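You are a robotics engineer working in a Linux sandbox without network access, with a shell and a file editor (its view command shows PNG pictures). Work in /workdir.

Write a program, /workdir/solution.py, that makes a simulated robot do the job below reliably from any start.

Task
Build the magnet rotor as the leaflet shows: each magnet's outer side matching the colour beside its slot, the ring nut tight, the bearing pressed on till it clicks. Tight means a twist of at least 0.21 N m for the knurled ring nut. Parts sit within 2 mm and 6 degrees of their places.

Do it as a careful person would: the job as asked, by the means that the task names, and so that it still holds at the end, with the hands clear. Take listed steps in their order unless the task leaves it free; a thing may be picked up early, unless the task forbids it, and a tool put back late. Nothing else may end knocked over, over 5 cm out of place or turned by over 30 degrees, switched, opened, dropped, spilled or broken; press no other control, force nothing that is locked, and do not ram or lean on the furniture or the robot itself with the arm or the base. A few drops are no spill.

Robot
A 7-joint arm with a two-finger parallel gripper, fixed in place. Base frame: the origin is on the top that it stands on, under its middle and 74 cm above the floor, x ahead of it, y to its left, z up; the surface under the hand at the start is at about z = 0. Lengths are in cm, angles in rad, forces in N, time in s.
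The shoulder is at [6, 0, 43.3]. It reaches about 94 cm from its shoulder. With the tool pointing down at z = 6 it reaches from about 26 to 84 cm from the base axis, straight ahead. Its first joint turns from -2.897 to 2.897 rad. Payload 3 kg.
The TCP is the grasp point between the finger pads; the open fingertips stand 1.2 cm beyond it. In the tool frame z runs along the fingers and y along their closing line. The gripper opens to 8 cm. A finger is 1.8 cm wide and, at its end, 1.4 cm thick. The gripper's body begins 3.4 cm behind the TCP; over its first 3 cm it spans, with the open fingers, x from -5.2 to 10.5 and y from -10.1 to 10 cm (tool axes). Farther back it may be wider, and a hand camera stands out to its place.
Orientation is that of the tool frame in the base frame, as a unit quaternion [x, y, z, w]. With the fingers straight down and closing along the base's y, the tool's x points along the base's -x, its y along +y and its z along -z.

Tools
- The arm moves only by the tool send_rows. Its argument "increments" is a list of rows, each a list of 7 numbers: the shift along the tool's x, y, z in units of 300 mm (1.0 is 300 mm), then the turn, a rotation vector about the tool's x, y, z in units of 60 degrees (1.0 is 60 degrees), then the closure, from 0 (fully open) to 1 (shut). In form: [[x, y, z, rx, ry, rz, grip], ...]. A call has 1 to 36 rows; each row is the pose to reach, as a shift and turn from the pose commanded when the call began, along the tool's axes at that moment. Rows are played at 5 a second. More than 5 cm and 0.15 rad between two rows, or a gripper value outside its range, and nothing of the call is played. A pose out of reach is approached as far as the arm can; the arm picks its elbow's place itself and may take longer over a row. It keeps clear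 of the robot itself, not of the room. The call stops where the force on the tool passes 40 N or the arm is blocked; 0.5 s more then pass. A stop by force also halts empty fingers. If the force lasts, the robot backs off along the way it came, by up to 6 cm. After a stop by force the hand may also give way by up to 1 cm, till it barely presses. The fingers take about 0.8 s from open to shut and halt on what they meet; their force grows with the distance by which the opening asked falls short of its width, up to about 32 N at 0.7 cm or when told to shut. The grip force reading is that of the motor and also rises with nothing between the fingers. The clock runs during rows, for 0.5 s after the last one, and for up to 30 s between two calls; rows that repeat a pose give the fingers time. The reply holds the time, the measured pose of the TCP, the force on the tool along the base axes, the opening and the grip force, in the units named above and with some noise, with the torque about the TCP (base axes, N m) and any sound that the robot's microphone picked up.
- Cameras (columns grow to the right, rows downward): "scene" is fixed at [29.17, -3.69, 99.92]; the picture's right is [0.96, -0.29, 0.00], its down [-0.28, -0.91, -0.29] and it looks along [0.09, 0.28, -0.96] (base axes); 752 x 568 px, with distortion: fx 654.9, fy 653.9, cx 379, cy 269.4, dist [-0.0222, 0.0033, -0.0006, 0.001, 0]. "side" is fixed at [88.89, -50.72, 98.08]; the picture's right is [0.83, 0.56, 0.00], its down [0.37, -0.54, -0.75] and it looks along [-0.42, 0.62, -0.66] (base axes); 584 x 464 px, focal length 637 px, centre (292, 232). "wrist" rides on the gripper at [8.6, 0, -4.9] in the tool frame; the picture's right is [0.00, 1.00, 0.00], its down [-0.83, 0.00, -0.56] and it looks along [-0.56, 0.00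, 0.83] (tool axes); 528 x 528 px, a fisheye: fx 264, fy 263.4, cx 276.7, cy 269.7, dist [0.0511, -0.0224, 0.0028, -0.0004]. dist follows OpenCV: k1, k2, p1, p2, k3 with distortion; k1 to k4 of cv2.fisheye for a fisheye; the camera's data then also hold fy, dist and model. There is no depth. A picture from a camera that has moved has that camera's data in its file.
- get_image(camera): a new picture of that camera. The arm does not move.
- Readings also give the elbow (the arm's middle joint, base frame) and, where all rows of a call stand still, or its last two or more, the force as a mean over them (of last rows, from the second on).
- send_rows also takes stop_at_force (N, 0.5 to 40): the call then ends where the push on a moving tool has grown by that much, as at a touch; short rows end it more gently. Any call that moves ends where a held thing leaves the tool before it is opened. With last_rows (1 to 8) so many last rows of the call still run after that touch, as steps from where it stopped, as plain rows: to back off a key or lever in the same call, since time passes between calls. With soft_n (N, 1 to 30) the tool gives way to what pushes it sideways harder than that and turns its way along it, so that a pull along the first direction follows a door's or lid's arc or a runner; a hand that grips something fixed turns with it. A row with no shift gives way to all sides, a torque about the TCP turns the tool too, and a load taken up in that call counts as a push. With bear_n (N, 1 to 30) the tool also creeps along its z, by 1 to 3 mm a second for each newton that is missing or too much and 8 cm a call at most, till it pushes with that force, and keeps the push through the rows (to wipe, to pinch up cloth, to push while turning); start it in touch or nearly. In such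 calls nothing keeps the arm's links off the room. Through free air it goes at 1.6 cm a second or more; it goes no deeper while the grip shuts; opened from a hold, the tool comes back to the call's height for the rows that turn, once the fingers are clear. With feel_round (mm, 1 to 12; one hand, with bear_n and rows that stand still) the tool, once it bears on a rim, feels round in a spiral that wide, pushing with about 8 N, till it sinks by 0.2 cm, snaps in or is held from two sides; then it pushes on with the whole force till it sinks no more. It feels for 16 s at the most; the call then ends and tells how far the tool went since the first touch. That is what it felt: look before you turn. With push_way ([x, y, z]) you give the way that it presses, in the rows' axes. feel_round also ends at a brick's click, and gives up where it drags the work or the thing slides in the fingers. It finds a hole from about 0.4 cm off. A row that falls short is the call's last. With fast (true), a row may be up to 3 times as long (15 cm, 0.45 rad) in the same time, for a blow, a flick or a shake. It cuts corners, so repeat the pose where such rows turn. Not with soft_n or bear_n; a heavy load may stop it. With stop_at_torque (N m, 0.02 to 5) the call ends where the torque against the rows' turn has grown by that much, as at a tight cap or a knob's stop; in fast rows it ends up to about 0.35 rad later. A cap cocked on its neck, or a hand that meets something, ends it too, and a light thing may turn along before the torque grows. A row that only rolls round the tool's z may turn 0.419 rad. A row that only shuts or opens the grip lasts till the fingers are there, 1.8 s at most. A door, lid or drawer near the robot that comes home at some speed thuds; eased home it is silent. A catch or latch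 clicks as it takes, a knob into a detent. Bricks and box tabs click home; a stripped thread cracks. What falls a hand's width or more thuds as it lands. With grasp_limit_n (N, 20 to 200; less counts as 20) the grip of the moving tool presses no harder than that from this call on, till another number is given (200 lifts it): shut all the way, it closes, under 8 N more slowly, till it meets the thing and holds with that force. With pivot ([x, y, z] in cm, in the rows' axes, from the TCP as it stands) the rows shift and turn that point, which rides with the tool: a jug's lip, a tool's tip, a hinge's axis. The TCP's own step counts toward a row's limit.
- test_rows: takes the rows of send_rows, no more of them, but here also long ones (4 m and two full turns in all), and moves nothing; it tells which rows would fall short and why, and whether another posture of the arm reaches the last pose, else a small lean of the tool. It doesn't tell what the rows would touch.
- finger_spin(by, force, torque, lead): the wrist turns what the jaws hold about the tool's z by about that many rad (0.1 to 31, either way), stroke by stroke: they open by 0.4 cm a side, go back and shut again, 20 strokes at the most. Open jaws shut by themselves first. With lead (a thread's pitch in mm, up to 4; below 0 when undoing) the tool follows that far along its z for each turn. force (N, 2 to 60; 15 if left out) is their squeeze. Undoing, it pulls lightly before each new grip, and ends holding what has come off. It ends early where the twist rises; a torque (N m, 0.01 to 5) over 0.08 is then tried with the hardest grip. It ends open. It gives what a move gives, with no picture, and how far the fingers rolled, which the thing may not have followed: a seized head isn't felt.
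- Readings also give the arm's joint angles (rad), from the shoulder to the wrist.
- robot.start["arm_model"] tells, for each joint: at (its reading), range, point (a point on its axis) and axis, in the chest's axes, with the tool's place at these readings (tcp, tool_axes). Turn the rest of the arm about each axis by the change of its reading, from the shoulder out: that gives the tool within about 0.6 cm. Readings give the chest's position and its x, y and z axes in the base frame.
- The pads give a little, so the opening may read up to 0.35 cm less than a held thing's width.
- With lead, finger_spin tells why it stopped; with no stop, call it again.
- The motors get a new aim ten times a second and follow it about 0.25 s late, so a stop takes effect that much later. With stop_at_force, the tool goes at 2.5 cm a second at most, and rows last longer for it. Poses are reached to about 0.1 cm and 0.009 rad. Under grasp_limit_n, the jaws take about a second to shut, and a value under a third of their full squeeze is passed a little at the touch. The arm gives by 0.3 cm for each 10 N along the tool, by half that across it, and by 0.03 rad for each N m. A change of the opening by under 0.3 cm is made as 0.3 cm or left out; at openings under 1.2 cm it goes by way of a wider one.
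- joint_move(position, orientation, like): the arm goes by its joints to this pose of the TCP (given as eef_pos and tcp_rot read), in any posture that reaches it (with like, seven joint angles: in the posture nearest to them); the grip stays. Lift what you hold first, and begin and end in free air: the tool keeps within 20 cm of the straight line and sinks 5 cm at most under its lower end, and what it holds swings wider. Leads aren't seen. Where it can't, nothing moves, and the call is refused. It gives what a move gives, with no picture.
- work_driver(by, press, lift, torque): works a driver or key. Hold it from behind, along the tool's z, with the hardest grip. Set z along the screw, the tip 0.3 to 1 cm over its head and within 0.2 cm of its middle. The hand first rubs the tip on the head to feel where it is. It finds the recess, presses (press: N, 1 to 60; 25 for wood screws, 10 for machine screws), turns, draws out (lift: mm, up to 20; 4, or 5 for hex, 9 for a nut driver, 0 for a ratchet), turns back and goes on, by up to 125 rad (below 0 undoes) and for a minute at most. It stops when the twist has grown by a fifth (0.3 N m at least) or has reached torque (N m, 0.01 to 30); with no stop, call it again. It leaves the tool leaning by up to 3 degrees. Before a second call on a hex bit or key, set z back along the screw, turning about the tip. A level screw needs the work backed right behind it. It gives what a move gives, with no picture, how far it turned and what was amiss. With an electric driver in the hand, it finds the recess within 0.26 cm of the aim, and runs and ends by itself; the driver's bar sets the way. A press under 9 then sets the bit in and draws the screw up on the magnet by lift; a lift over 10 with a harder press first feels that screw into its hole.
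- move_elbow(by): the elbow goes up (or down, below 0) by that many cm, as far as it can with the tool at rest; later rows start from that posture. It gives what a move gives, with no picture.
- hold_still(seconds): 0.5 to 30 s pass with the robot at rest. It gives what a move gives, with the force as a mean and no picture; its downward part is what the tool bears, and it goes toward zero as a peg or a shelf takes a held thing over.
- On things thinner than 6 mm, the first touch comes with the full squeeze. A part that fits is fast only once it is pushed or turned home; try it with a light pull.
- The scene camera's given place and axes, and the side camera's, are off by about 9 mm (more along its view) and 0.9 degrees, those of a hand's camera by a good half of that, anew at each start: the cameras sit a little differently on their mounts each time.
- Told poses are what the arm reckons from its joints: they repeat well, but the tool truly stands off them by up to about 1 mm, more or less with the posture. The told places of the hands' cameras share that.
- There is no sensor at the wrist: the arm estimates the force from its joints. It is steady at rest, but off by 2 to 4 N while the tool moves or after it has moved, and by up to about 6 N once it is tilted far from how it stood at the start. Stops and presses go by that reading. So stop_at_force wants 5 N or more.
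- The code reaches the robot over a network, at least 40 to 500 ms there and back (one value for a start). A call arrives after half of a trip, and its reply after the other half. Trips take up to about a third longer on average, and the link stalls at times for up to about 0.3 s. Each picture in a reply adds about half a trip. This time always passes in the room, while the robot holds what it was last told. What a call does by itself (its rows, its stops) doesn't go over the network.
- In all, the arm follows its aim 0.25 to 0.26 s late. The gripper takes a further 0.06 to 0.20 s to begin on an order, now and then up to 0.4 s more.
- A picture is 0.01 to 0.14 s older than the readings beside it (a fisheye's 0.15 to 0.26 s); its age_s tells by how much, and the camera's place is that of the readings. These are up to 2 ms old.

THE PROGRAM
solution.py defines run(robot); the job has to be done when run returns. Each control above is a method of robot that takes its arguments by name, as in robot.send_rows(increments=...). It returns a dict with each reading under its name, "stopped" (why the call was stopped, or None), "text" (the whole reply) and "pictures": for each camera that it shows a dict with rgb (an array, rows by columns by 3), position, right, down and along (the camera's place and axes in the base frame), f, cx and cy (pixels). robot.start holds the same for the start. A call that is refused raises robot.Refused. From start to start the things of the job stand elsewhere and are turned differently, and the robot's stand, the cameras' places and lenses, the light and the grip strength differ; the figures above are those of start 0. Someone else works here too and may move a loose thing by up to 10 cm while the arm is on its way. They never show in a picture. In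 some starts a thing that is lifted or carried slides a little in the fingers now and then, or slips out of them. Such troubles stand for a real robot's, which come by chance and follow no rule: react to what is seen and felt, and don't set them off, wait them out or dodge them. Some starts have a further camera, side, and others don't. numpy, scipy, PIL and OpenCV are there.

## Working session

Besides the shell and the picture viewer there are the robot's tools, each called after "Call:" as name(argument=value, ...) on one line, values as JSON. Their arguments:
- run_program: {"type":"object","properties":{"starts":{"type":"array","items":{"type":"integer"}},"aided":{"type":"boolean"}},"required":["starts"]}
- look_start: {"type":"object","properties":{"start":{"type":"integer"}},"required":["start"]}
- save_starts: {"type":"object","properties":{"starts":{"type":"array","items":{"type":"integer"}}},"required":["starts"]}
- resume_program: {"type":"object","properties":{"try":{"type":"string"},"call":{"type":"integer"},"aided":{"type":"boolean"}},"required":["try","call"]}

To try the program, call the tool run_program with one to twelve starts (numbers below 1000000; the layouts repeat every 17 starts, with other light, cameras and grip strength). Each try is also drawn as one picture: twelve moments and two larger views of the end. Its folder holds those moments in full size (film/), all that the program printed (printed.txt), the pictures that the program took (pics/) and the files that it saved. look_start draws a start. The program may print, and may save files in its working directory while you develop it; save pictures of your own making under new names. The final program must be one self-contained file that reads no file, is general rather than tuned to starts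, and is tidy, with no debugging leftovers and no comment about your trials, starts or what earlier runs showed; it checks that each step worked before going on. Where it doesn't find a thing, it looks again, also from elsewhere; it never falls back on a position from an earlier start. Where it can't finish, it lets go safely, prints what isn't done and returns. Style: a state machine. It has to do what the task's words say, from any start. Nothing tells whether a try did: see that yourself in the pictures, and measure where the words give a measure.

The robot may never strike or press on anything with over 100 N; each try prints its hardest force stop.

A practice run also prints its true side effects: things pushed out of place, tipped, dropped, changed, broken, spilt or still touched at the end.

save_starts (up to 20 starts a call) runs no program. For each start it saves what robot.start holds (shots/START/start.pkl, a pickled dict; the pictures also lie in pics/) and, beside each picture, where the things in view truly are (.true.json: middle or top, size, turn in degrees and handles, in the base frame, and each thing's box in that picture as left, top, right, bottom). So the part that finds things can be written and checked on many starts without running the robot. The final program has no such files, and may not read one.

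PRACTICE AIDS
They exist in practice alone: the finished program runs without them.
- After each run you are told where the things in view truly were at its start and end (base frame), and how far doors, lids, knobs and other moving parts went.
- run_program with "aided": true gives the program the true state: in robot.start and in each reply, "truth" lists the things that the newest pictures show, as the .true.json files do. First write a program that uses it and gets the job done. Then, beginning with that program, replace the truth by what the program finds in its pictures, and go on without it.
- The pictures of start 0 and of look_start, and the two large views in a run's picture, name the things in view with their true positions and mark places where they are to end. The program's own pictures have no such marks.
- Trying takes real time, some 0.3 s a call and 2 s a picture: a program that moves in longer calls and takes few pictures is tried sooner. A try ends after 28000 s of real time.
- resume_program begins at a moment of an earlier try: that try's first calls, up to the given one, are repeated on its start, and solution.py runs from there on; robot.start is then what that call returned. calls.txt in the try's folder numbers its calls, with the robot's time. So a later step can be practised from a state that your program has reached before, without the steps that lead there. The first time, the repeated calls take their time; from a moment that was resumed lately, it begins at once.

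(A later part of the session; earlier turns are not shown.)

View /workdir/pics/a.png

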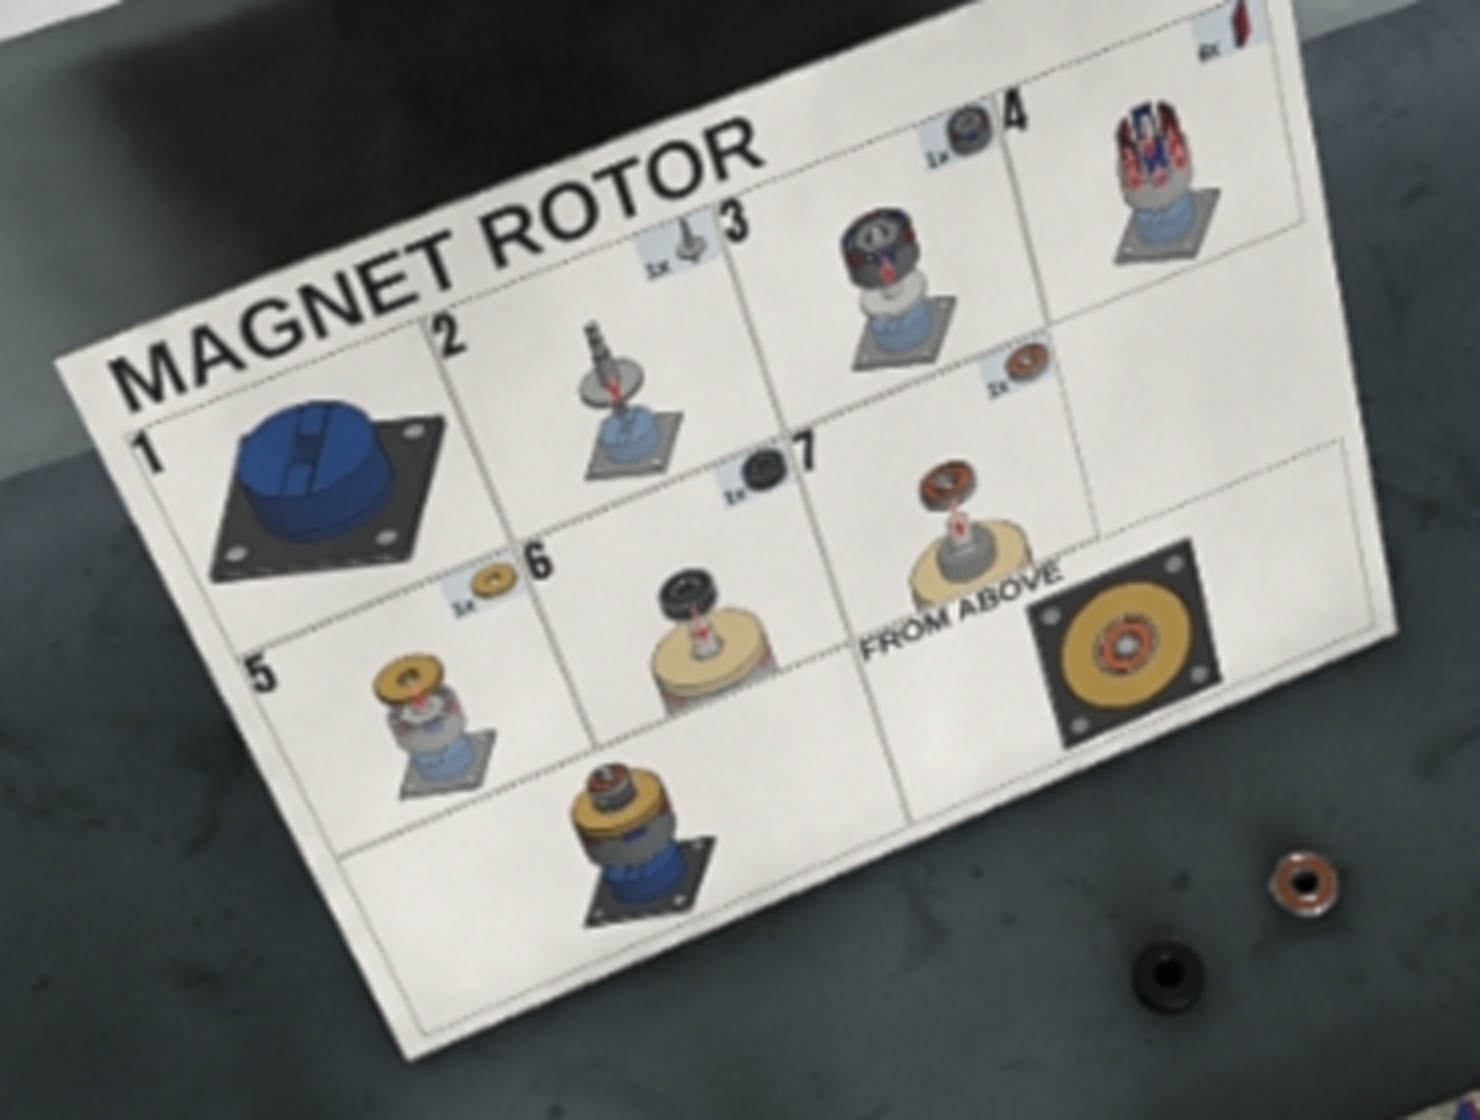

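```bash
mkdir -p /workdir/dev; cd /workdir; cat > dev/lib0.py <<'EOF'
import numpy as np, cv2, pickle, time
from scipy.spatial.transform import Rotation as Rot

def down(yaw, pitch=0.0):
    """tool down; yaw 0: tool x = -base x. pitch>0 tilts about tool y"""
    R = Rot.from_euler('z', yaw).as_matrix() @ np.diag([-1., 1., -1.])
    return R @ Rot.from_euler('y', pitch).as_matrix()

class Arm:
    def __init__(s, robot):
        s.r = robot; s.last = robot.start; s.grip = 0.0; s.n=0; s.log=[]
        if robot.start['finger_gap'] < 7.8: s.grip = 1-robot.start['finger_gap']/8
    @property
    def p(s): return np.array(s.last['eef_pos'], float)
    @property
    def R(s): return Rot.from_quat(s.last['tcp_rot']).as_matrix()
    def rows(s, p, R, grip=None, step=4.0, rstep=0.14, hold=0):
        g = s.grip if grip is None else grip
        d = s.R.T @ (np.array(p,float) - s.p); rv = Rot.from_matrix(s.R.T @ R).as_rotvec()
        n = max(1, int(np.ceil(max(np.linalg.norm(d)/step, np.linalg.norm(rv)/rstep))))
        rows = [list(d*k/n/30) + list(rv*k/n/np.radians(60)) + [g] for k in range(1, n+1)]
        return rows + [rows[-1]]*hold
    def go(s, p, R=None, grip=None, step=4.0, rstep=0.14, hold=0, **kw):
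        R = s.R if R is None else R
        while True:
            rows = s.rows(p, R, grip, step, rstep, hold)
            s.last = s.r.send_rows(increments=[[float(x) for x in r] for r in rows[:36]], **kw)
            if grip is not None: s.grip = grip
            if s.last['stopped'] or len(rows) <= 36: break
        return s.last
    def say(s, tag=''):
        print('##', tag, s.last['text'].replace('\n', ' | '), 'pics', list(s.last.get('pictures', {})))
    def snap(s, name, cam='wrist'):
        o = s.r.get_image(camera=cam)
        pickle.dump(o, open(f'{name}.pkl', 'wb'))
        return o
EOF
cat > dev/e1.py <<'EOF'
def run(robot):
    a = Arm(robot)
    def view(name, tgt, yaw, dist, pitch=0.0):
        R = down(yaw, pitch)
        p = np.array(tgt) - R @ (np.array([8.6,0,-4.9]) + dist*np.array([-0.56,0,0.83]))
        if a.p[2] < 18: a.go([*a.p[:2], 18])
        a.go([*p[:2], max(18,p[2])], R); a.go(p, R, hold=2); a.say(name)
        o=a.snap(name); print(list(o), o['text'])
    view('leaf', [33.7,57,14], np.radians(82), 22, -0.35)
    view('leaf2', [33.7,57,14], np.radians(82), 18, -0.6)
    a.go([30,35,25], down(0.5))
    view('fix', [40,26,3], 0, 13)
    view('fix2', [40,26,3], 0, 14, 0.55)
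    view('rack', [58,26,3], 0, 13)
    view('nut', [60,38,1], 0, 13)
    view('shaft', [25.7,21.5,5], np.radians(130), 19)
    view('plate', [20.1,30.5,1], np.radians(90), 14)
    view('core', [5.1,39,3], np.radians(90), 13)
    view('core2', [5.1,39,3], np.radians(90), 14, 0.55)
    a.go([*a.p[:2], 25])
EOF
cat dev/lib0.py dev/e1.py > solution.py
```

```text
(no output)
```

Call:
run_program(starts=[0], aided=true)

```text
start 0: the program ran to its end; ended at 52 s after 39 calls; force stops 0; side effects: none; picture: runs/002_start0/film.png
truly, at the start (base frame, cm): rotor shaft middle [25.7, 21.5, 5.5], turned 20.0 degrees; balancing plate middle [20.1, 30.5, 0.4], turned 9.0 degrees; slotted rotor core middle [5.1, 39.0, 1.5], turned -148.0 degrees; rotor magnet middle [55.0, 26.0, 1.9], turned 0.0 degrees; rotor magnet middle [58.2, 26.0, 1.9], turned -180.0 degrees; rotor magnet middle [61.4, 26.0, 1.9], turned -180.0 degrees; rotor magnet middle [64.6, 26.0, 1.9], turned 0.0 degrees; rotor magnet middle [67.8, 26.0, 1.9], turned -180.0 degrees; rotor magnet middle [71.0, 26.0, 1.9], turned 0.0 degrees; knurled ring nut middle [57.0, 36.6, 0.6], turned -40.0 degrees; rotor bearing middle [63.5, 39.0, 0.4], turned -22.0 degrees; leaflet middle [33.7, 59.5, 13.3], turned -8.0 degrees
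truly, at the end (base frame, cm): rotor shaft middle [25.7, 21.5, 5.5], turned 20.0 degrees; balancing plate middle [20.1, 30.5, 0.4], turned 9.0 degrees; slotted rotor core middle [5.1, 39.0, 1.5], turned -148.0 degrees; rotor magnet middle [55.0, 26.0, 1.9], turned 0.0 degrees; rotor magnet middle [58.2, 26.0, 1.9], turned -180.0 degrees; rotor magnet middle [61.4, 26.0, 1.9], turned -180.0 degrees; rotor magnet middle [64.6, 26.0, 1.9], turned 0.0 degrees; rotor magnet middle [67.8, 26.0, 1.9], turned -180.0 degrees; rotor magnet middle [71.0, 26.0, 1.9], turned 0.0 degrees; knurled ring nut middle [57.0, 36.6, 0.6], turned -40.0 degrees; rotor bearing middle [63.5, 39.0, 0.4], turned -22.0 degrees; leaflet middle [33.7, 59.5, 13.3], turned -8.0 degrees
 the tool's z of: [1.92, -4.712] | chest position: [0.02, -0.01, 43.3] | chest axes: [[1.0, 0.0, 0.0], [0.0, 1.0, 0.0], [0.0, 0.0, 1.0]] pics []
['stopped', 'text', 'taken', 'truth', 'pictures'] taken
## shaft time: 33.7 | eef_pos: [27.11, 19.93, 16.96] | tcp_rot: [0.907, -0.422, -0.003, 0.002] | ft_force: [0.6, -0.4, 1.4] | torque: [-0.11, 0.06, -0.05] | finger_gap: 8.01 | grasp_force: 0.1 | joint angles: [2.155, -0.044, -1.51, 3.033, -0.335, 0.122, -1.292] | elbow: [13.3, 3.79, 74.88] | out of reach, approached as far as the arm can: row 1 (row 1: joint 4 at its end (1 is at the shoulder); short by 1.0 cm and 0.0 rad) | joints allow a turn about the tool's z of: [3.316, -0.175] | chest position: [0.02, -0.01, 43.3] | chest axes: [[1.0, 0.0, 0.0], [0.0, 1.0, 0.0], [0.0, 0.0, 1.0]] pics []
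['stopped', 'text', 'taken', 'truth', 'pictures'] taken
## plate time: 38.3 | eef_pos: [20.16, 31.33, 7.69] | tcp_rot: [0.708, -0.706, 0.001, -0.003] | ft_force: [0.2, -0.5, 1.1] | mean force: [0.07, -0.42, 0.62] | torque: [0.0, 0.04, 0.1] | finger_gap: 8.01 | grasp_force: 0.0 | joint angles: [1.553, 0.525, -0.134, 2.608, 1.431, 0.063, -1.567] | elbow: [7.5, 22.9, 66.6] | joints allow a turn about the tool's z of: [3.665, -4.363] | chest position: [0.02, -0.01, 43.3] | chest axes: [[1.0, 0.0, 0.0], [0.0, 1.0, 0.0], [0.0, 0.0, 1.0]] pics []
['stopped', 'text', 'taken', 'truth', 'pictures'] taken
## core time: 44.7 | eef_pos: [5.1, 40.29, 8.91] | tcp_rot: [0.708, -0.706, 0.0, 0.004] | ft_force: [0.2, -0.2, 1.2] | mean force: [-0.05, -0.07, 0.95] | torque: [-0.01, -0.01, 0.04] | finger_gap: 8.01 | grasp_force: 0.1 | joint angles: [2.046, 0.518, -0.265, 2.545, 0.953, 0.168, -0.705] | elbow: [-2.39, 21.1, 66.8] | joints allow a turn about the tool's z of: [0.0, -4.538] | chest position: [0.02, -0.01, 43.3] | chest axes: [[1.0, 0.0, 0.0], [0.0, 1.0, 0.0], [0.0, 0.0, 1.0]] pics []
['stopped', 'text', 'taken', 'truth', 'pictures'] taken
## core2 time: 49.7 | eef_pos: [5.08, 43.21, 8.29] | tcp_rot: [-0.678, 0.685, -0.188, -0.19] | ft_force: [-0.3, 0.0, 0.3] | mean force: [-0.35, 0.07, -0.27] | torque: [-0.12, 0.04, 0.18] | finger_gap: 8.01 | grasp_force: 0.0 | joint angles: [2.087, 0.716, -0.464, 2.136, 0.419, 0.958, -0.271] | elbow: [-3.79, 24.69, 62.3] | joints allow a turn about the tool's z of: [0.175, -4.363] | chest position: [0.02, -0.01, 43.3] | chest axes: [[1.0, 0.0, 0.0], [0.0, 1.0, 0.0], [0.0, 0.0, 1.0]] pics []
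['stopped', 'text', 'taken', 'truth', 'pictures'] taken
```

```bash
cd /workdir; ls runs/002_start0 runs/002_start0/pics | head -70; cut -c1-900 runs/002_start0/printed.txt | head -8; cat runs/002_start0/calls.txt | head -5 | cut -c1-300; python3 -c "
import pickle,cv2,numpy as np
ims=[]
for n in ['leaf','leaf2']:
    o=pickle.load(open(f'runs/002_start0/{n}.pkl','rb'))
    ims.append(cv2.resize(o['pictures']['wrist']['rgb'][:,:,::-1],None,fx=1.8,fy=1.8,interpolation=cv2.INTER_CUBIC))
cv2.imwrite('pics/a.png',np.hstack(ims))
ims=[]
for n in ['fix','fix2','rack','nut','shaft','plate','core','core2']:
    o=pickle.load(open(f'runs/002_start0/{n}.pkl','rb'))
    ims.append(cv2.resize(o['pictures']['wrist']['rgb'][120:420,126:426,::-1],None,fx=1.6,fy=1.6,interpolation=cv2.INTER_CUBIC))
cv2.imwrite('pics/b.png',np.vstack([np.hstack(ims[:4]),np.hstack(ims[4:])]))
"
```

```text
runs/002_start0:
calls.txt
core.pkl
core2.pkl
film
film.png
fix.pkl
fix2.pkl
leaf.pkl
leaf2.pkl
nut.pkl
pics
plate.pkl
printed.txt
rack.pkl
shaft.pkl
solution.py

runs/002_start0/pics:
000_scene.json
000_scene.png
000_side.json
000_side.png
000_wrist.json
000_wrist.png
003_wrist.json
003_wrist.png
007_wrist.json
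007_wrist.png
012_wrist.json
012_wrist.png
017_wrist.json
017_wrist.png
021_wrist.json
021_wrist.png
026_wrist.json
026_wrist.png
031_wrist.json
031_wrist.png
036_wrist.json
036_wrist.png
041_wrist.json
041_wrist.png
046_wrist.json
046_wrist.png
## leaf time: 4.1 | eef_pos: [32.57, 48.98, 25.25] | tcp_rot: [-0.646, 0.743, 0.115, 0.133] | ft_force: [0.5, -0.8, 0.4] | mean force: [0.51, -0.72, 0.44] | torque: [0.03, 0.01, -0.01] | finger_gap: 8.01 | grasp_force: 0.0 | joint angles: [0.892, 0.243, 0.206, 2.402, 0.386, 0.185, -0.717] | elbow: [14.4, 13.1, 72.0] | joints allow a turn about the tool's z of: [3.142, -4.014] | chest position: [0.02, -0.01, 43.3] | chest axes: [[1.0, 0.0, 0.0], [0.0, 1.0, 0.0], [0.0, 0.0, 1.0]] pics []
['stopped', 'text', 'taken', 'truth', 'pictures'] taken
## leaf2 time: 6.7 | eef_pos: [32.58, 50.35, 21.39] | tcp_rot: [-0.629, 0.72, 0.195, 0.221] | ft_force: [-1.1, -0.2, 0.4] | mean force: [-1.04, -0.13, 0.26] | torque: [-0.05, -0.04, -0.02] | finger_gap: 8.01 | grasp_force: 0.0 | joint angles: [0.264, 0.607, 0.93, 2.368, 0.84, -0.284, -1.356] | elbow: [25.6, 12.1, 66.5] | joints allow a turn about the tool's z of: [4.014, -4.538] | chest position: [0.02, -0.01, 43.3] | chest axes: [[1.0, 0.0, 0.0], [0.0, 1.0, 0.0], [0.0, 0.0, 1.0]] pics []
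['stopped', 'text', 'taken', 'truth', 'pictures'] taken
## fix time: 12.4 | eef_pos: [41.29, 25.91, 8.83] | tcp_rot: [0.002, 1.0, -0.003, -0.002] | ft_force: [0.7, -0.7, 1.0] | mean force: [1.04, -0.51, 0.7] | torque: [-0.13, 0.12, 0.07] | finger_gap: 8.01 | grasp_force: 0.0 | joint angles: [1.0, 0.543, -0.232, 2.475, 0.693, 0.185, 0.119] | elbow: [20.1, 18.5, 66.22] | joints allow a turn about the tool's z of: [2.269, -5.061] | chest position: [0.02, -0.01, 43.3] | chest axes: [[1.0, 0.0, 0.0], [0.0, 1.0, 0.0], [0.0, 0.0, 1.0]] pics []
['stopped', 'text', 'taken', 'truth', 'pictures'] taken
## fix2 time: 17.0 | eef_pos: [44.15, 25.91, 8.32] | tcp_rot: [0.001, 0.962, 0.002, -0.273] | ft_force: [0.0, 0.4, 1.4] | mean force: [0.22, 0.56, 0.8] | torque: [-0.06, -0.05, 0.02] | finger_gap: 8.01 | grasp_force: 0.1 | joint angles: [0.925, 0.728, -0.398, 2.065, 0.654, 1.018, 0.03] | elbow: [24.61, 19.38, 61.8] | joints allow a turn about the tool's z of: [2.269, -4.712] | chest position: [0.02, -0.01, 43.3] | chest axes: [[1.0, 0.0, 0.0], [0.0, 1.0, 0.0], [0.0, 0.0, 1.0]] pics []
['stopped', 'text', 'taken', 'truth', 'pictures'] taken
1 2.8 s send_rows
2 4.1 s send_rows
3 4.2 s get_image
4 5.5 s send_rows
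5 6.7 s send_rows
```

View /workdir/pics/a.png

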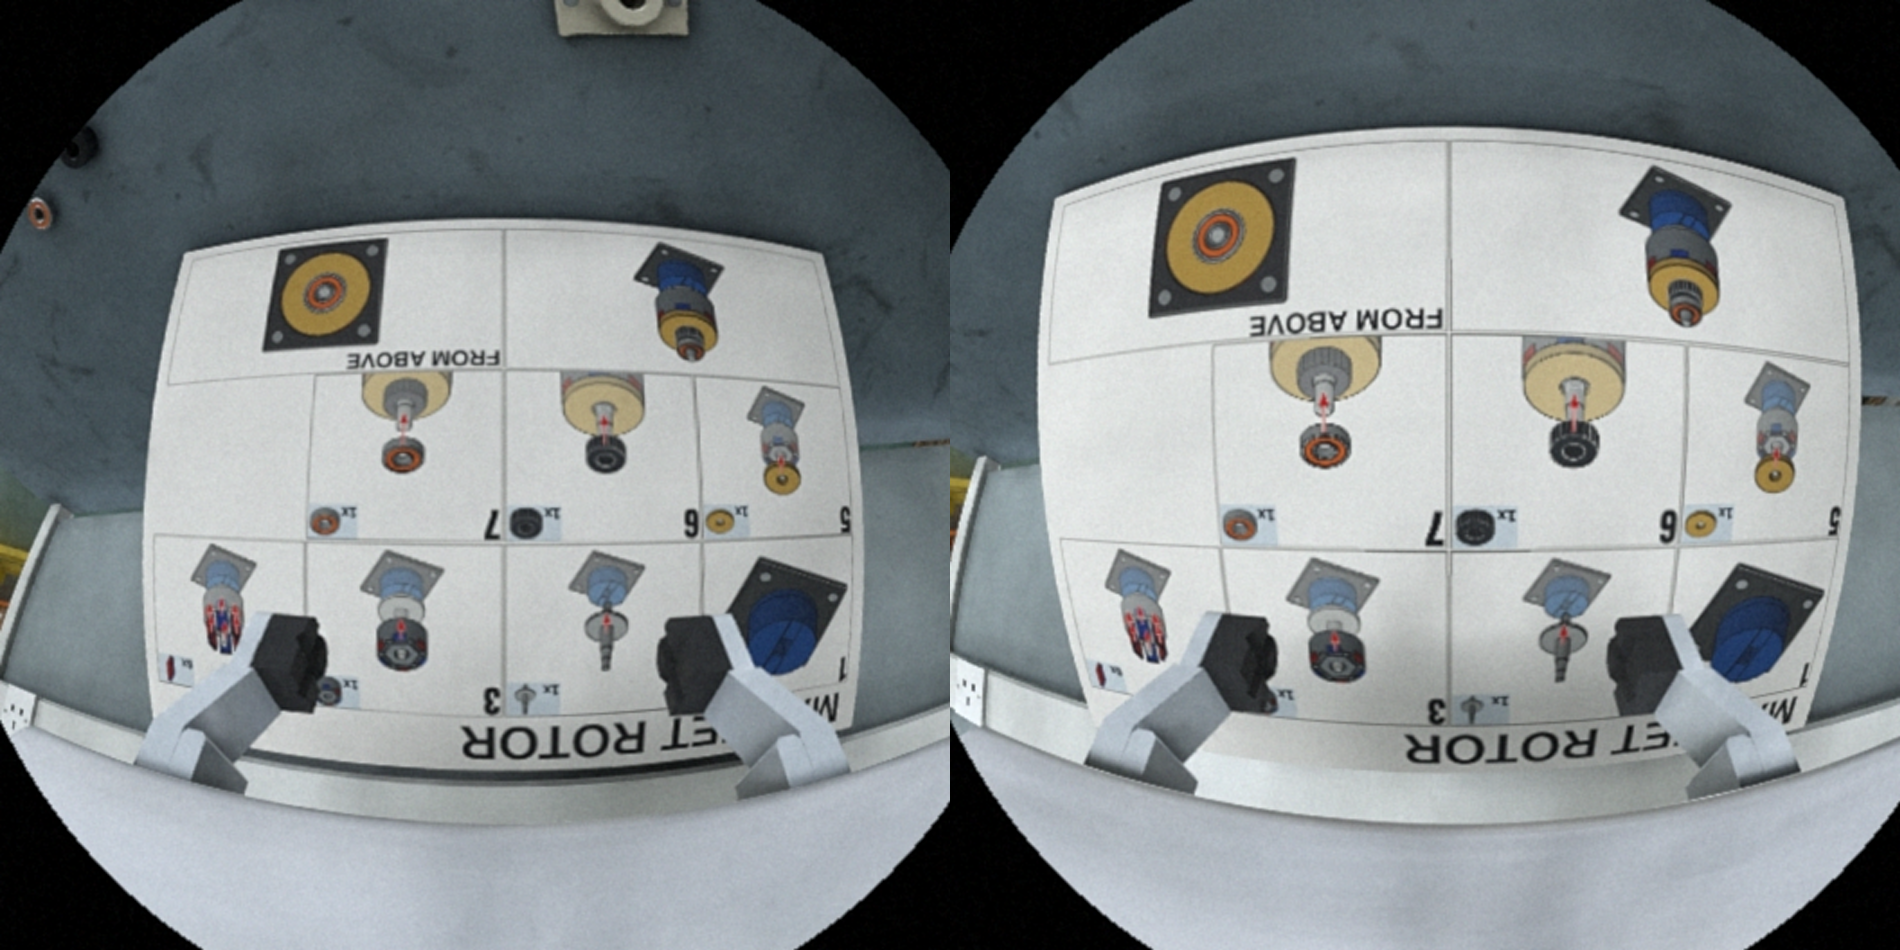

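View /workdir/pics/b.png

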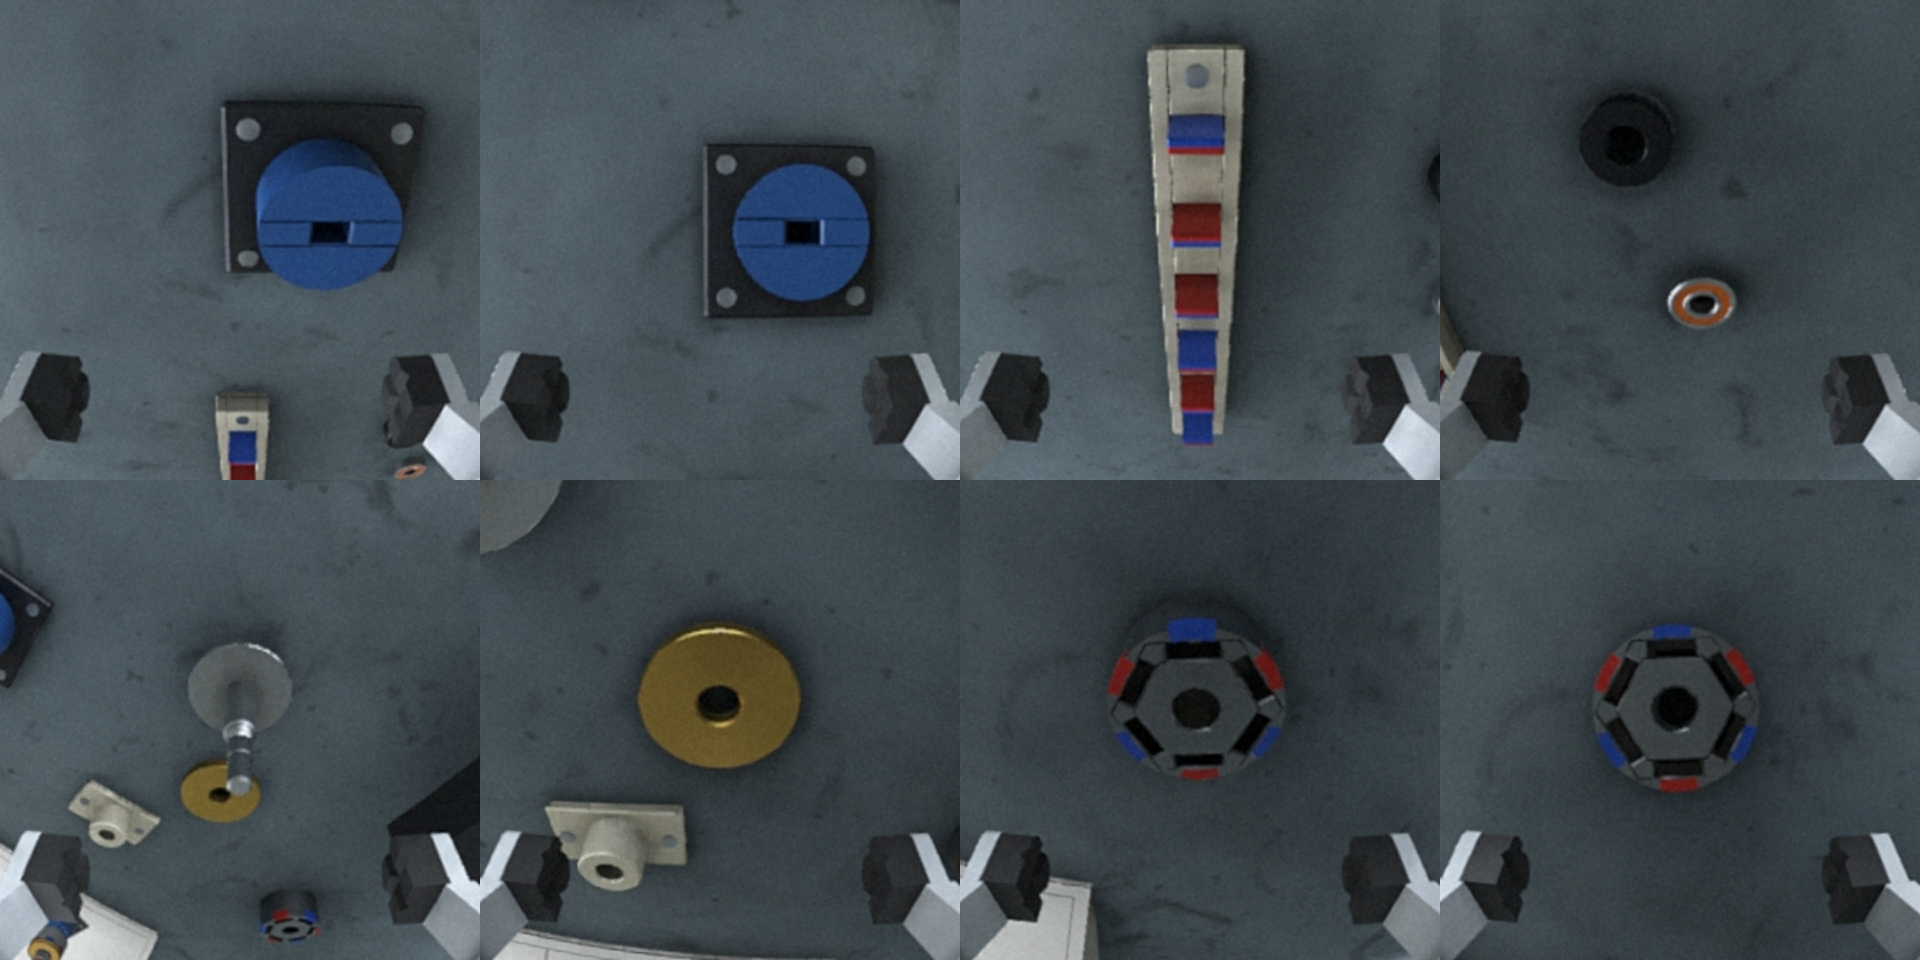

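```bash
cd /workdir; cat > dev/cam.py <<'EOF'
import numpy as np, cv2, pickle
from scipy.spatial.transform import Rotation as Rot
class Cam:
    def __init__(s, pic, corr=None):
        s.pic=pic; s.rgb=pic['rgb']; s.f=np.array([pic['f'],pic.get('fy',pic['f'])]); s.c=np.array([pic['cx'],pic['cy']])
        s.k=np.array(pic.get('dist',np.zeros(5)),float); s.fish=pic.get('model')=='fisheye'
        R=np.array([pic['right'],pic['down'],pic['along']]).T
        u,_,vt=np.linalg.svd(R); s.R0=u@vt; s.p0=np.array(pic['position'],float); s.set(np.zeros(6) if corr is None else corr)
    def set(s,c):
        s.p=s.p0+s.R0@c[:3]; s.R=s.R0@Rot.from_rotvec(c[3:6]).as_matrix(); return s
    def proj(s,P):
        q=(np.asarray(P,float)-s.p)@s.R
        if s.fish:
            r=np.hypot(q[...,0],q[...,1])+1e-12; t=np.arctan2(r,q[...,2]); k=s.k
            td=t*(1+k[0]*t**2+k[1]*t**4+k[2]*t**6+k[3]*t**8)
            return q[...,:2]*(td/r)[...,None]*s.f+s.c
        x,y=q[...,0]/q[...,2],q[...,1]/q[...,2]; r2=x*x+y*y; k=s.k
        m=1+k[0]*r2+k[1]*r2**2+k[4]*r2**3
        return np.stack([x*m+2*k[2]*x*y+k[3]*(r2+2*x*x), y*m+k[2]*(r2+2*y*y)+2*k[3]*x*y],-1)*s.f+s.c
    def ray(s,uv):
        d=(np.asarray(uv,float)-s.c)/s.f
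        if s.fish:
            td=np.linalg.norm(d,axis=-1)+1e-12; t=td.copy(); k=s.k
            for _ in range(8): t=td/(1+k[0]*t**2+k[1]*t**4+k[2]*t**6+k[3]*t**8)
            v=np.concatenate([d*(np.sin(t)/td)[...,None],np.cos(t)[...,None]],-1)
        else:
            u=cv2.undistortPoints(d.reshape(-1,1,2),np.eye(3),s.k).reshape(d.shape)
            v=np.concatenate([u,np.ones(d.shape[:-1]+(1,))],-1)
        return v@s.R.T
    def onz(s,uv,z):
        v=s.ray(uv); return s.p+v*((z-s.p[2])/v[...,2])[...,None]
    def ortho(s,c,half,z,res,yaw=0):
        g=np.arange(-half,half,res); X,Y=np.meshgrid(g,-g)
        P=np.stack([c[0]+X*np.cos(yaw)-Y*np.sin(yaw),c[1]+X*np.sin(yaw)+Y*np.cos(yaw),0*X+z],-1); uv=s.proj(P).astype(np.float32)
        return cv2.remap(s.rgb,uv[...,0],uv[...,1],cv2.INTER_CUBIC)
def load(path,cam='wrist',corr=None):
    return Cam(pickle.load(open(path,'rb'))['pictures'][cam],corr)
EOF
cat > dev/t.py <<'EOF'
from cam import *
import json
for i in range(17):
    c=load(f'../shots/{i}/start.pkl','scene')
    hsv=cv2.cvtColor(c.rgb,cv2.COLOR_RGB2HSV)
    m=((hsv[...,0]>100)&(hsv[...,0]<118)&(hsv[...,1]>140)&(hsv[...,2]>40)).astype(np.uint8)
    n,l,st,ce=cv2.connectedComponentsWithStats(m)
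    T=json.load(open(f'../shots/{i}/pics/000_scene.true.json'))['things']
    mg=[t for t in T if 'magnet' in t['name']][0]
    a=np.radians(mg['yaw']); R=np.array([[np.cos(a),np.sin(a)],[-np.sin(a),np.cos(a)]])
    print(i,mg['centre'],mg['yaw'],[(np.round(c.onz(ce[k],3.5)[:2],1).tolist(),np.round(R@(c.onz(ce[k],3.5)[:2]-mg['centre'][:2]),1).tolist()) for k in range(1,n) if st[k,4]>150])
EOF
cd dev; python3 t.py
```

```text
0 [55.0, 26.0, 1.9] 0.0 [([39.8, 28.6], [-15.2, 2.6])]
1 [21.0, -50.0, 1.9] -90.0 [([95.9, -46.8], [-3.2, 74.9]), ([23.2, -37.8], [-12.2, 2.2])]
2 [55.0, 31.0, 1.9] 0.0 [([33.2, 75.0], [-21.8, 44.0]), ([39.8, 35.3], [-15.2, 4.3])]
3 [65.0, 21.0, 1.9] 0.0 [([57.1, 108.1], [-7.9, 87.1]), ([31.4, 69.6], [-33.6, 48.6]), ([49.9, 24.0], [-15.1, 3.0])]
4 [55.0, 31.0, 1.9] 0.0 [([40.1, 33.3], [-14.9, 2.3])]
5 [60.8, -17.0, 1.9] -45.0 [([51.7, -5.2], [-14.8, 2.0])]
6 [55.0, 31.0, 1.9] 0.0 [([46.3, 112.4], [-8.7, 81.4]), ([6.6, 69.1], [-48.4, 38.1]), ([41.2, 31.0], [-13.8, 0.0])]
7 [45.0, 26.0, 1.9] 0.0 [([11.5, 71.8], [-33.5, 45.8]), ([31.3, 28.9], [-13.7, 2.9])]
8 [53.7, -24.0, 1.9] -45.0 [([45.7, -9.2], [-16.1, 4.8]), ([62.9, 25.3], [-28.3, 41.4])]
9 [55.0, 31.0, 1.9] 0.0 [([26.1, 116.1], [-28.9, 85.1]), ([21.4, 82.5], [-33.6, 51.5]), ([39.4, 34.3], [-15.6, 3.3])]
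10 [60.8, -17.0, 1.9] -45.0 [([81.8, 33.4], [-20.8, 50.5]), ([52.4, -3.9], [-15.2, 3.3])]
11 [52.3, 39.6, 1.9] 45.0 [([38.5, 28.8], [-17.4, 2.2])]
12 [31.0, -55.0, 1.9] -90.0 [([33.4, -40.7], [-14.3, 2.4])]
13 [55.0, 31.0, 1.9] 0.0 [([41.1, 34.4], [-13.9, 3.4])]
14 [55.0, 31.0, 1.9] 0.0 [([40.5, 35.5], [-14.5, 4.5])]
15 [52.3, 46.7, 1.9] 45.0 [([39.0, 36.7], [-16.4, 2.4])]
16 [50.0, 21.0, 1.9] 0.0 [([36.0, 23.9], [-14.0, 2.9])]
```

```bash
cd /workdir; cat > dev/e2.py <<'EOF'
def run(robot):
    a = Arm(robot)
    def view(name, tgt, yaw, dist, pitch=0.0, safe=16):
        R = down(np.radians(yaw), pitch)
        p = np.array(tgt) - R @ (np.array([8.6,0,-4.9]) + dist*np.array([-0.56,0,0.83]))
        if a.p[2] < safe: a.go([*a.p[:2], safe])
        a.go([*p[:2], max(safe,p[2])], R); a.go(p, R, hold=2)
        o=a.snap(name); print(name, np.round(a.p-p,2), np.round(Rot.from_matrix(R.T@a.R).as_rotvec(),3), a.last['stopped'], a.last['joint angles'])
    F=[52.3,-4.2,3]
    k=0
    for yaw,dist,pitch in [(0,14,0),(0,22,0),(0,14,0.5),(60,14,0),(120,14,0),(180,14,0),(90,14,0.5),(-60,14,0),(-100,14,0),(0,17,-0.4)]:
        view(f'f{k}',F,yaw,dist,pitch); k+=1
    S=[48.2,-19.6,4]
    for k,yaw in enumerate([-115,-70,-25,20,65]):
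        view(f's{k}',S,yaw,16,-0.6,18)
    view('s5',[48.2,-19.6,9],-25,15,-0.5,18)
    view('s6',[48.2,-19.6,8],-25,15,0.3,18)
    C=[27.8,6.1,3]
    view('c0',C,10,12,0.55,18)
    view('c1',C,10,12.5,0.,8)
    view('c2',[37,13.4,0.8],10,12.5,0.,8)
    view('r0',[63.1,-19.2,3],45,12,0.,18)
    view('r1',[63.1,-19.2,3],45,12,0.55,8)
    view('r2',[60.8,-17,3],-45,12,0.55,10)
    view('n0',[65.2,-4,1],0,11,0.55,10)
    view('n1',[65.2,-4,1],0,10,0.,5)
    view('b0',[74,-4.1,1],0,10,0.,5)
    a.go([*a.p[:2], 15])
    for g in (0.3,0.6,0.8,0.9,1.0):
        a.go(a.p,grip=g,hold=4); a.say(g); a.snap(f'g{int(g*10)}')
EOF
cat dev/lib0.py dev/e2.py > solution.py
```

```text
(no output)
```

Call:
run_program(starts=[10])

```text
start 10: the program ran to its end; ended at 135 s after 111 calls; force stops 0; side effects: none; picture: runs/003_start10/film.png
truly, at the start (base frame, cm): rotor shaft middle [48.2, -19.6, 5.5], turned -115.0 degrees; balancing plate middle [37.0, 13.4, 0.4], turned 131.0 degrees; slotted rotor core middle [27.8, 6.1, 1.5], turned 20.0 degrees; rotor magnet middle [60.8, -17.0, 1.9], turned -45.0 degrees; rotor magnet middle [63.1, -19.2, 1.9], turned 135.0 degrees; rotor magnet middle [65.3, -21.5, 1.9], turned 135.0 degrees; rotor magnet middle [67.6, -23.8, 1.9], turned -45.0 degrees; rotor magnet middle [69.9, -26.0, 1.9], turned 135.0 degrees; rotor magnet middle [72.1, -28.3, 1.9], turned -45.0 degrees; knurled ring nut middle [65.2, -4.0, 0.6], turned 112.0 degrees; rotor bearing middle [74.0, -4.1, 0.4], turned -90.0 degrees
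truly, at the end (base frame, cm): rotor shaft middle [48.2, -19.6, 5.5], turned -115.0 degrees; balancing plate middle [37.0, 13.4, 0.4], turned 131.0 degrees; slotted rotor core middle [27.8, 6.1, 1.5], turned 20.0 degrees; rotor magnet middle [60.8, -17.0, 1.9], turned -45.0 degrees; rotor magnet middle [63.1, -19.2, 1.9], turned 135.0 degrees; rotor magnet middle [65.3, -21.5, 1.9], turned 135.0 degrees; rotor magnet middle [67.6, -23.8, 1.9], turned -45.0 degrees; rotor magnet middle [69.9, -26.0, 1.9], turned 135.0 degrees; rotor magnet middle [72.1, -28.3, 1.9], turned -45.0 degrees; knurled ring nut middle [65.2, -4.0, 0.6], turned 112.0 degrees; rotor bearing middle [74.0, -4.1, 0.4], turned -90.0 degrees; leaflet middle [78.8, 13.3, 13.3], turned -51.0 degrees
0.002  0.     0.   ] None [0.585, 1.435, -0.942, 1.285, 1.222, 1.025, -0.559]
## 0.3 time: 126.3 | eef_pos: [76.94, -3.94, 14.92] | tcp_rot: [0.0, 1.0, 0.0, 0.001] | ft_force: [1.0, 1.1, -0.8] | mean force: [1.03, 1.07, -0.79] | torque: [-0.06, 0.0, 0.01] | finger_gap: 5.62 | grasp_force: 0.1 | joint angles: [0.67, 1.258, -1.04, 1.421, 1.141, 1.124, -0.567] | elbow: [35.0, 13.89, 49.09] | joints allow a turn about the tool's z of: [2.618, -4.014] | chest position: [-0.02, 0.0, 43.3] | chest axes: [[1.0, 0.0, 0.0], [0.0, 1.0, 0.0], [0.0, 0.0, 1.0]] pics []
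## 0.6 time: 128.5 | eef_pos: [76.94, -3.93, 14.92] | tcp_rot: [0.0, 1.0, 0.0, 0.001] | ft_force: [1.0, 1.1, -0.8] | mean force: [1.0, 1.08, -0.8] | torque: [-0.06, 0.02, -0.01] | finger_gap: 3.2 | grasp_force: 0.0 | joint angles: [0.67, 1.258, -1.038, 1.421, 1.141, 1.124, -0.567] | elbow: [35.0, 13.89, 49.09] | joints allow a turn about the tool's z of: [2.618, -4.014] | chest position: [-0.02, 0.0, 43.3] | chest axes: [[1.0, 0.0, 0.0], [0.0, 1.0, 0.0], [0.0, 0.0, 1.0]] pics []
## 0.8 time: 130.4 | eef_pos: [76.94, -3.93, 14.91] | tcp_rot: [0.0, 1.0, 0.0, 0.001] | ft_force: [1.1, 1.1, -0.8] | mean force: [1.06, 1.08, -0.8] | torque: [-0.06, 0.01, 0.01] | finger_gap: 1.58 | grasp_force: 0.0 | joint angles: [0.67, 1.258, -1.038, 1.421, 1.141, 1.124, -0.567] | elbow: [35.0, 13.89, 49.09] | joints allow a turn about the tool's z of: [2.618, -4.014] | chest position: [-0.02, 0.0, 43.3] | chest axes: [[1.0, 0.0, 0.0], [0.0, 1.0, 0.0], [0.0, 0.0, 1.0]] pics []
## 0.9 time: 132.4 | eef_pos: [76.94, -3.93, 14.91] | tcp_rot: [0.0, 1.0, 0.0, 0.001] | ft_force: [1.1, 1.1, -0.8] | mean force: [1.11, 1.09, -0.81] | torque: [-0.05, 0.02, 0.0] | finger_gap: 0.79 | grasp_force: 0.1 | joint angles: [0.67, 1.258, -1.038, 1.421, 1.141, 1.124, -0.567] | elbow: [35.0, 13.89, 49.09] | joints allow a turn about the tool's z of: [2.618, -4.014] | chest position: [-0.02, 0.0, 43.3] | chest axes: [[1.0, 0.0, 0.0], [0.0, 1.0, 0.0], [0.0, 0.0, 1.0]] pics []
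## 1.0 time: 134.4 | eef_pos: [76.94, -3.93, 14.9] | tcp_rot: [0.0, 1.0, 0.0, 0.001] | ft_force: [1.1, 1.1, -1.0] | mean force: [1.1, 1.11, -0.88] | torque: [-0.06, 0.01, 0.01] | finger_gap: 0.0 | grasp_force: 25.2 | joint angles: [0.67, 1.258, -1.038, 1.421, 1.141, 1.124, -0.567] | elbow: [35.0, 13.89, 49.09] | joints allow a turn about the tool's z of: [2.618, -4.014] | chest position: [-0.02, 0.0, 43.3] | chest axes: [[1.0, 0.0, 0.0], [0.0, 1.0, 0.0], [0.0, 0.0, 1.0]] pics []
```

```bash
cd /workdir; grep -v '^##' runs/003_start10/printed.txt; cd dev; cat > mont.py <<'EOF'
import pickle,cv2,numpy as np
def mont(files,crop=(0,528,0,528),sc=1,cols=4,out='../pics/a.png',gain=1.0,cam='wrist'):
    ims=[]
    for f in files:
        im=pickle.load(open(f,'rb'))['pictures'][cam]['rgb'] if isinstance(f,str) else f
        if crop: im=im[crop[0]:crop[1],crop[2]:crop[3]]
        im=np.clip(im[:,:,::-1]*float(gain),0,255).astype(np.uint8)
        ims.append(cv2.resize(im,None,fx=sc,fy=sc,interpolation=cv2.INTER_CUBIC if sc>=1 else cv2.INTER_AREA))
    while len(ims)%cols: ims.append(ims[0]*0)
    cv2.imwrite(out,np.vstack([np.hstack(ims[i:i+cols]) for i in range(0,len(ims),cols)]))
EOF
python3 -c "
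from mont import *
mont([f'../runs/003_start10/s{k}.pkl' for k in range(6)],(170,420,200,350),2,6,gain=1.5)"
```

```text
f0 [-0.06  0.11  0.02] [0.    0.    0.002] None [-0.307, 0.536, 0.154, 2.412, -0.372, 0.215, 0.19]
f1 [ 0.07 -0.02 -0.07] [0.    0.002 0.002] None [-0.426, 0.265, 0.276, 2.613, -0.258, 0.283, 0.089]
f2 [0.05 0.07 0.04] [ 0.003 -0.001 -0.003] None [-0.321, 0.761, 0.253, 1.913, -0.264, 1.005, 0.105]
f3 [0.03 0.11 0.01] [-0.002 -0.004  0.004] None [-0.454, 0.553, 0.274, 2.402, -0.599, 0.246, -0.679]
f4 [-0.05  0.11 -0.02] [0.001 0.002 0.002] None [-0.649, 0.588, 0.428, 2.396, -0.878, 0.305, -1.525]
f5 [-0.03  0.05 -0.01] [-0.006  0.004  0.008] None [-0.857, 0.653, 0.597, 2.379, -1.087, 0.4, -2.443]
f6 [ 0.02 -0.01 -0.03] [ 0.001 -0.001  0.   ] None [-0.332, 0.627, 0.389, 2.276, -1.283, 0.763, -0.403]
f7 [ 0.01 -0.05 -0.03] [ 0.001  0.002 -0.002] None [-0.34, 0.534, 0.164, 2.416, -0.401, 0.216, 1.239]
f8 [-0.03 -0.05 -0.05] [0.002 0.001 0.002] None [-0.206, 0.517, 0.065, 2.447, -0.171, 0.182, 1.766]
f9 [-0.08 -0.03  0.01] [ 0.002  0.001 -0.   ] None [0.077, 0.567, -0.258, 2.73, -0.342, -0.567, 0.213]
s0 [ 0.01  0.04 -0.1 ] [ 0.002  0.003 -0.007] None [1.084, 1.229, -1.035, 2.271, 0.881, 0.695, 1.419]
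s1 [ 0.03  0.03 -0.  ] [ 0.001 -0.005  0.002] None [0.616, 0.784, -0.51, 2.595, 0.836, -0.34, 0.66]
s2 [-0.13  0.01 -0.04] [0.008 0.001 0.002] None [1.244, 1.347, -1.028, 2.642, 2.609, 0.869, -1.353]
s3 [ 0.06 -0.    0.05] [ 0.001 -0.006  0.003] None [0.86, 1.388, -1.182, 2.602, 2.33, 1.552, -2.196]
s4 [ 0.06  0.01 -0.  ] [-0.001 -0.001  0.003] None [0.539, 1.426, -1.267, 2.225, 1.829, 1.813, -2.815]
s5 [ 0.   -0.01 -0.11] [-0.001  0.001 -0.001] None [1.223, 1.229, -1.206, 2.648, 2.264, 0.873, -1.267]
s6 [-0.02  0.07 -0.  ] [-0.002  0.003 -0.003] None [0.77, 1.229, -1.264, 2.096, 1.189, 1.365, -0.735]
c0 [0.06 0.01 0.04] [ 0.    -0.001  0.002] None [1.646, 1.182, -1.019, 2.534, 1.312, 1.285, -0.803]
c1 [ 0.   -0.03  0.02] [ 0.004 -0.004 -0.004] None [2.019, 1.042, -0.983, 2.889, 2.011, 0.911, -1.035]
c2 [-0.02  0.01 -0.01] [-0.004 -0.002  0.004] None [1.854, 1.152, -0.995, 2.574, 1.831, 0.915, -0.855]
r0 [ 0.05  0.01 -0.03] [-0.    -0.004  0.006] None [0.675, 1.33, -1.075, 1.799, 1.428, 1.044, -1.803]
r1 [ 0.07 -0.    0.03] [-0.004  0.001 -0.001] None [0.649, 1.477, -1.065, 1.468, 0.806, 1.178, -1.276]
r2 [ 0.03 -0.08  0.05] [ 0.001 -0.007  0.001] None [0.25, 1.414, -1.005, 1.279, 1.162, 1.63, -0.099]
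n0 [-0.    0.07 -0.  ] [-0.002  0.001  0.006] None [0.428, 1.532, -0.953, 0.967, 0.937, 1.609, -0.37]
n1 [-0.05  0.03 -0.02] [-0.002 -0.004 -0.002] None [0.778, 1.293, -0.918, 1.709, 1.33, 0.904, -0.756]
b0 [0.   0.05 0.14] [-0.002  0.     0.   ] None [0.585, 1.435, -0.942, 1.285, 1.222, 1.025, -0.559]
```

View /workdir/pics/a.png

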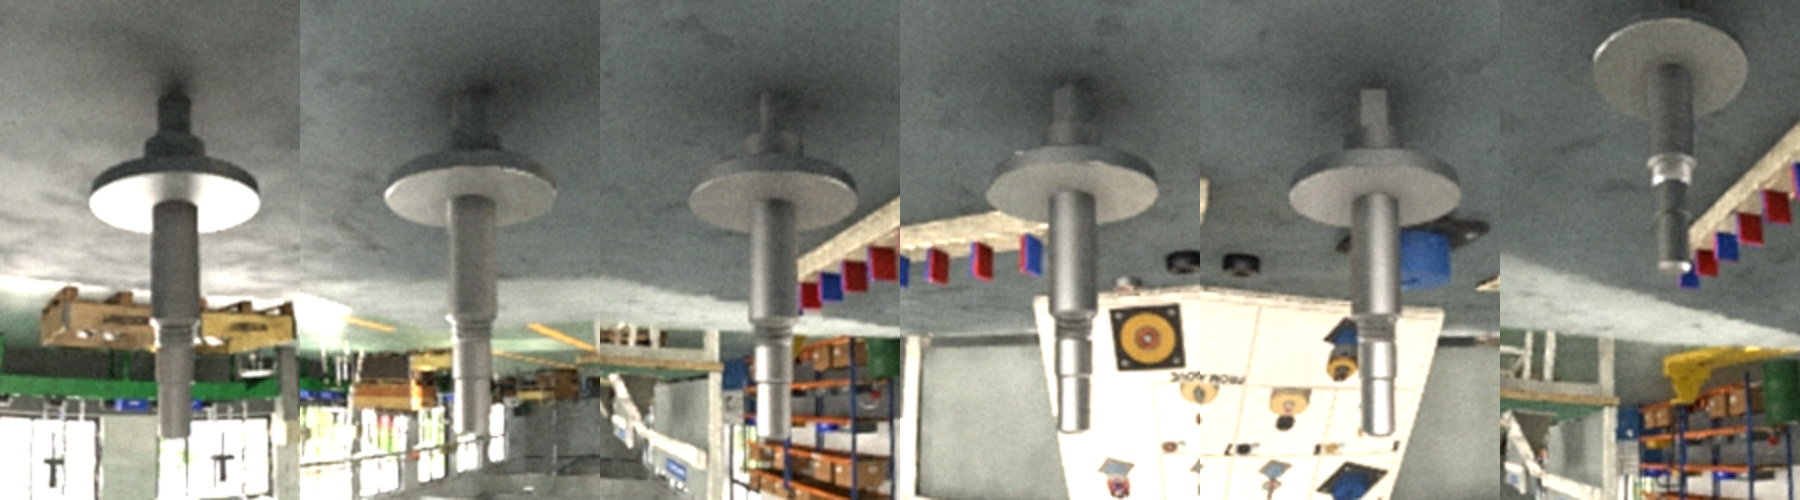

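```bash
cd /workdir/dev; cat > t.py <<'EOF'
from cam import *
from mont import *
from scipy.optimize import least_squares
cams=[load(f'../runs/003_start10/f{k}.pkl') for k in range(10)]
mont([c.ortho([52.3,-4.2],6,0.6,0.04,np.radians(-45)) for c in cams],None,1,5,gain=1.5)
EOF
python3 t.py
```

```text
(no output)
```

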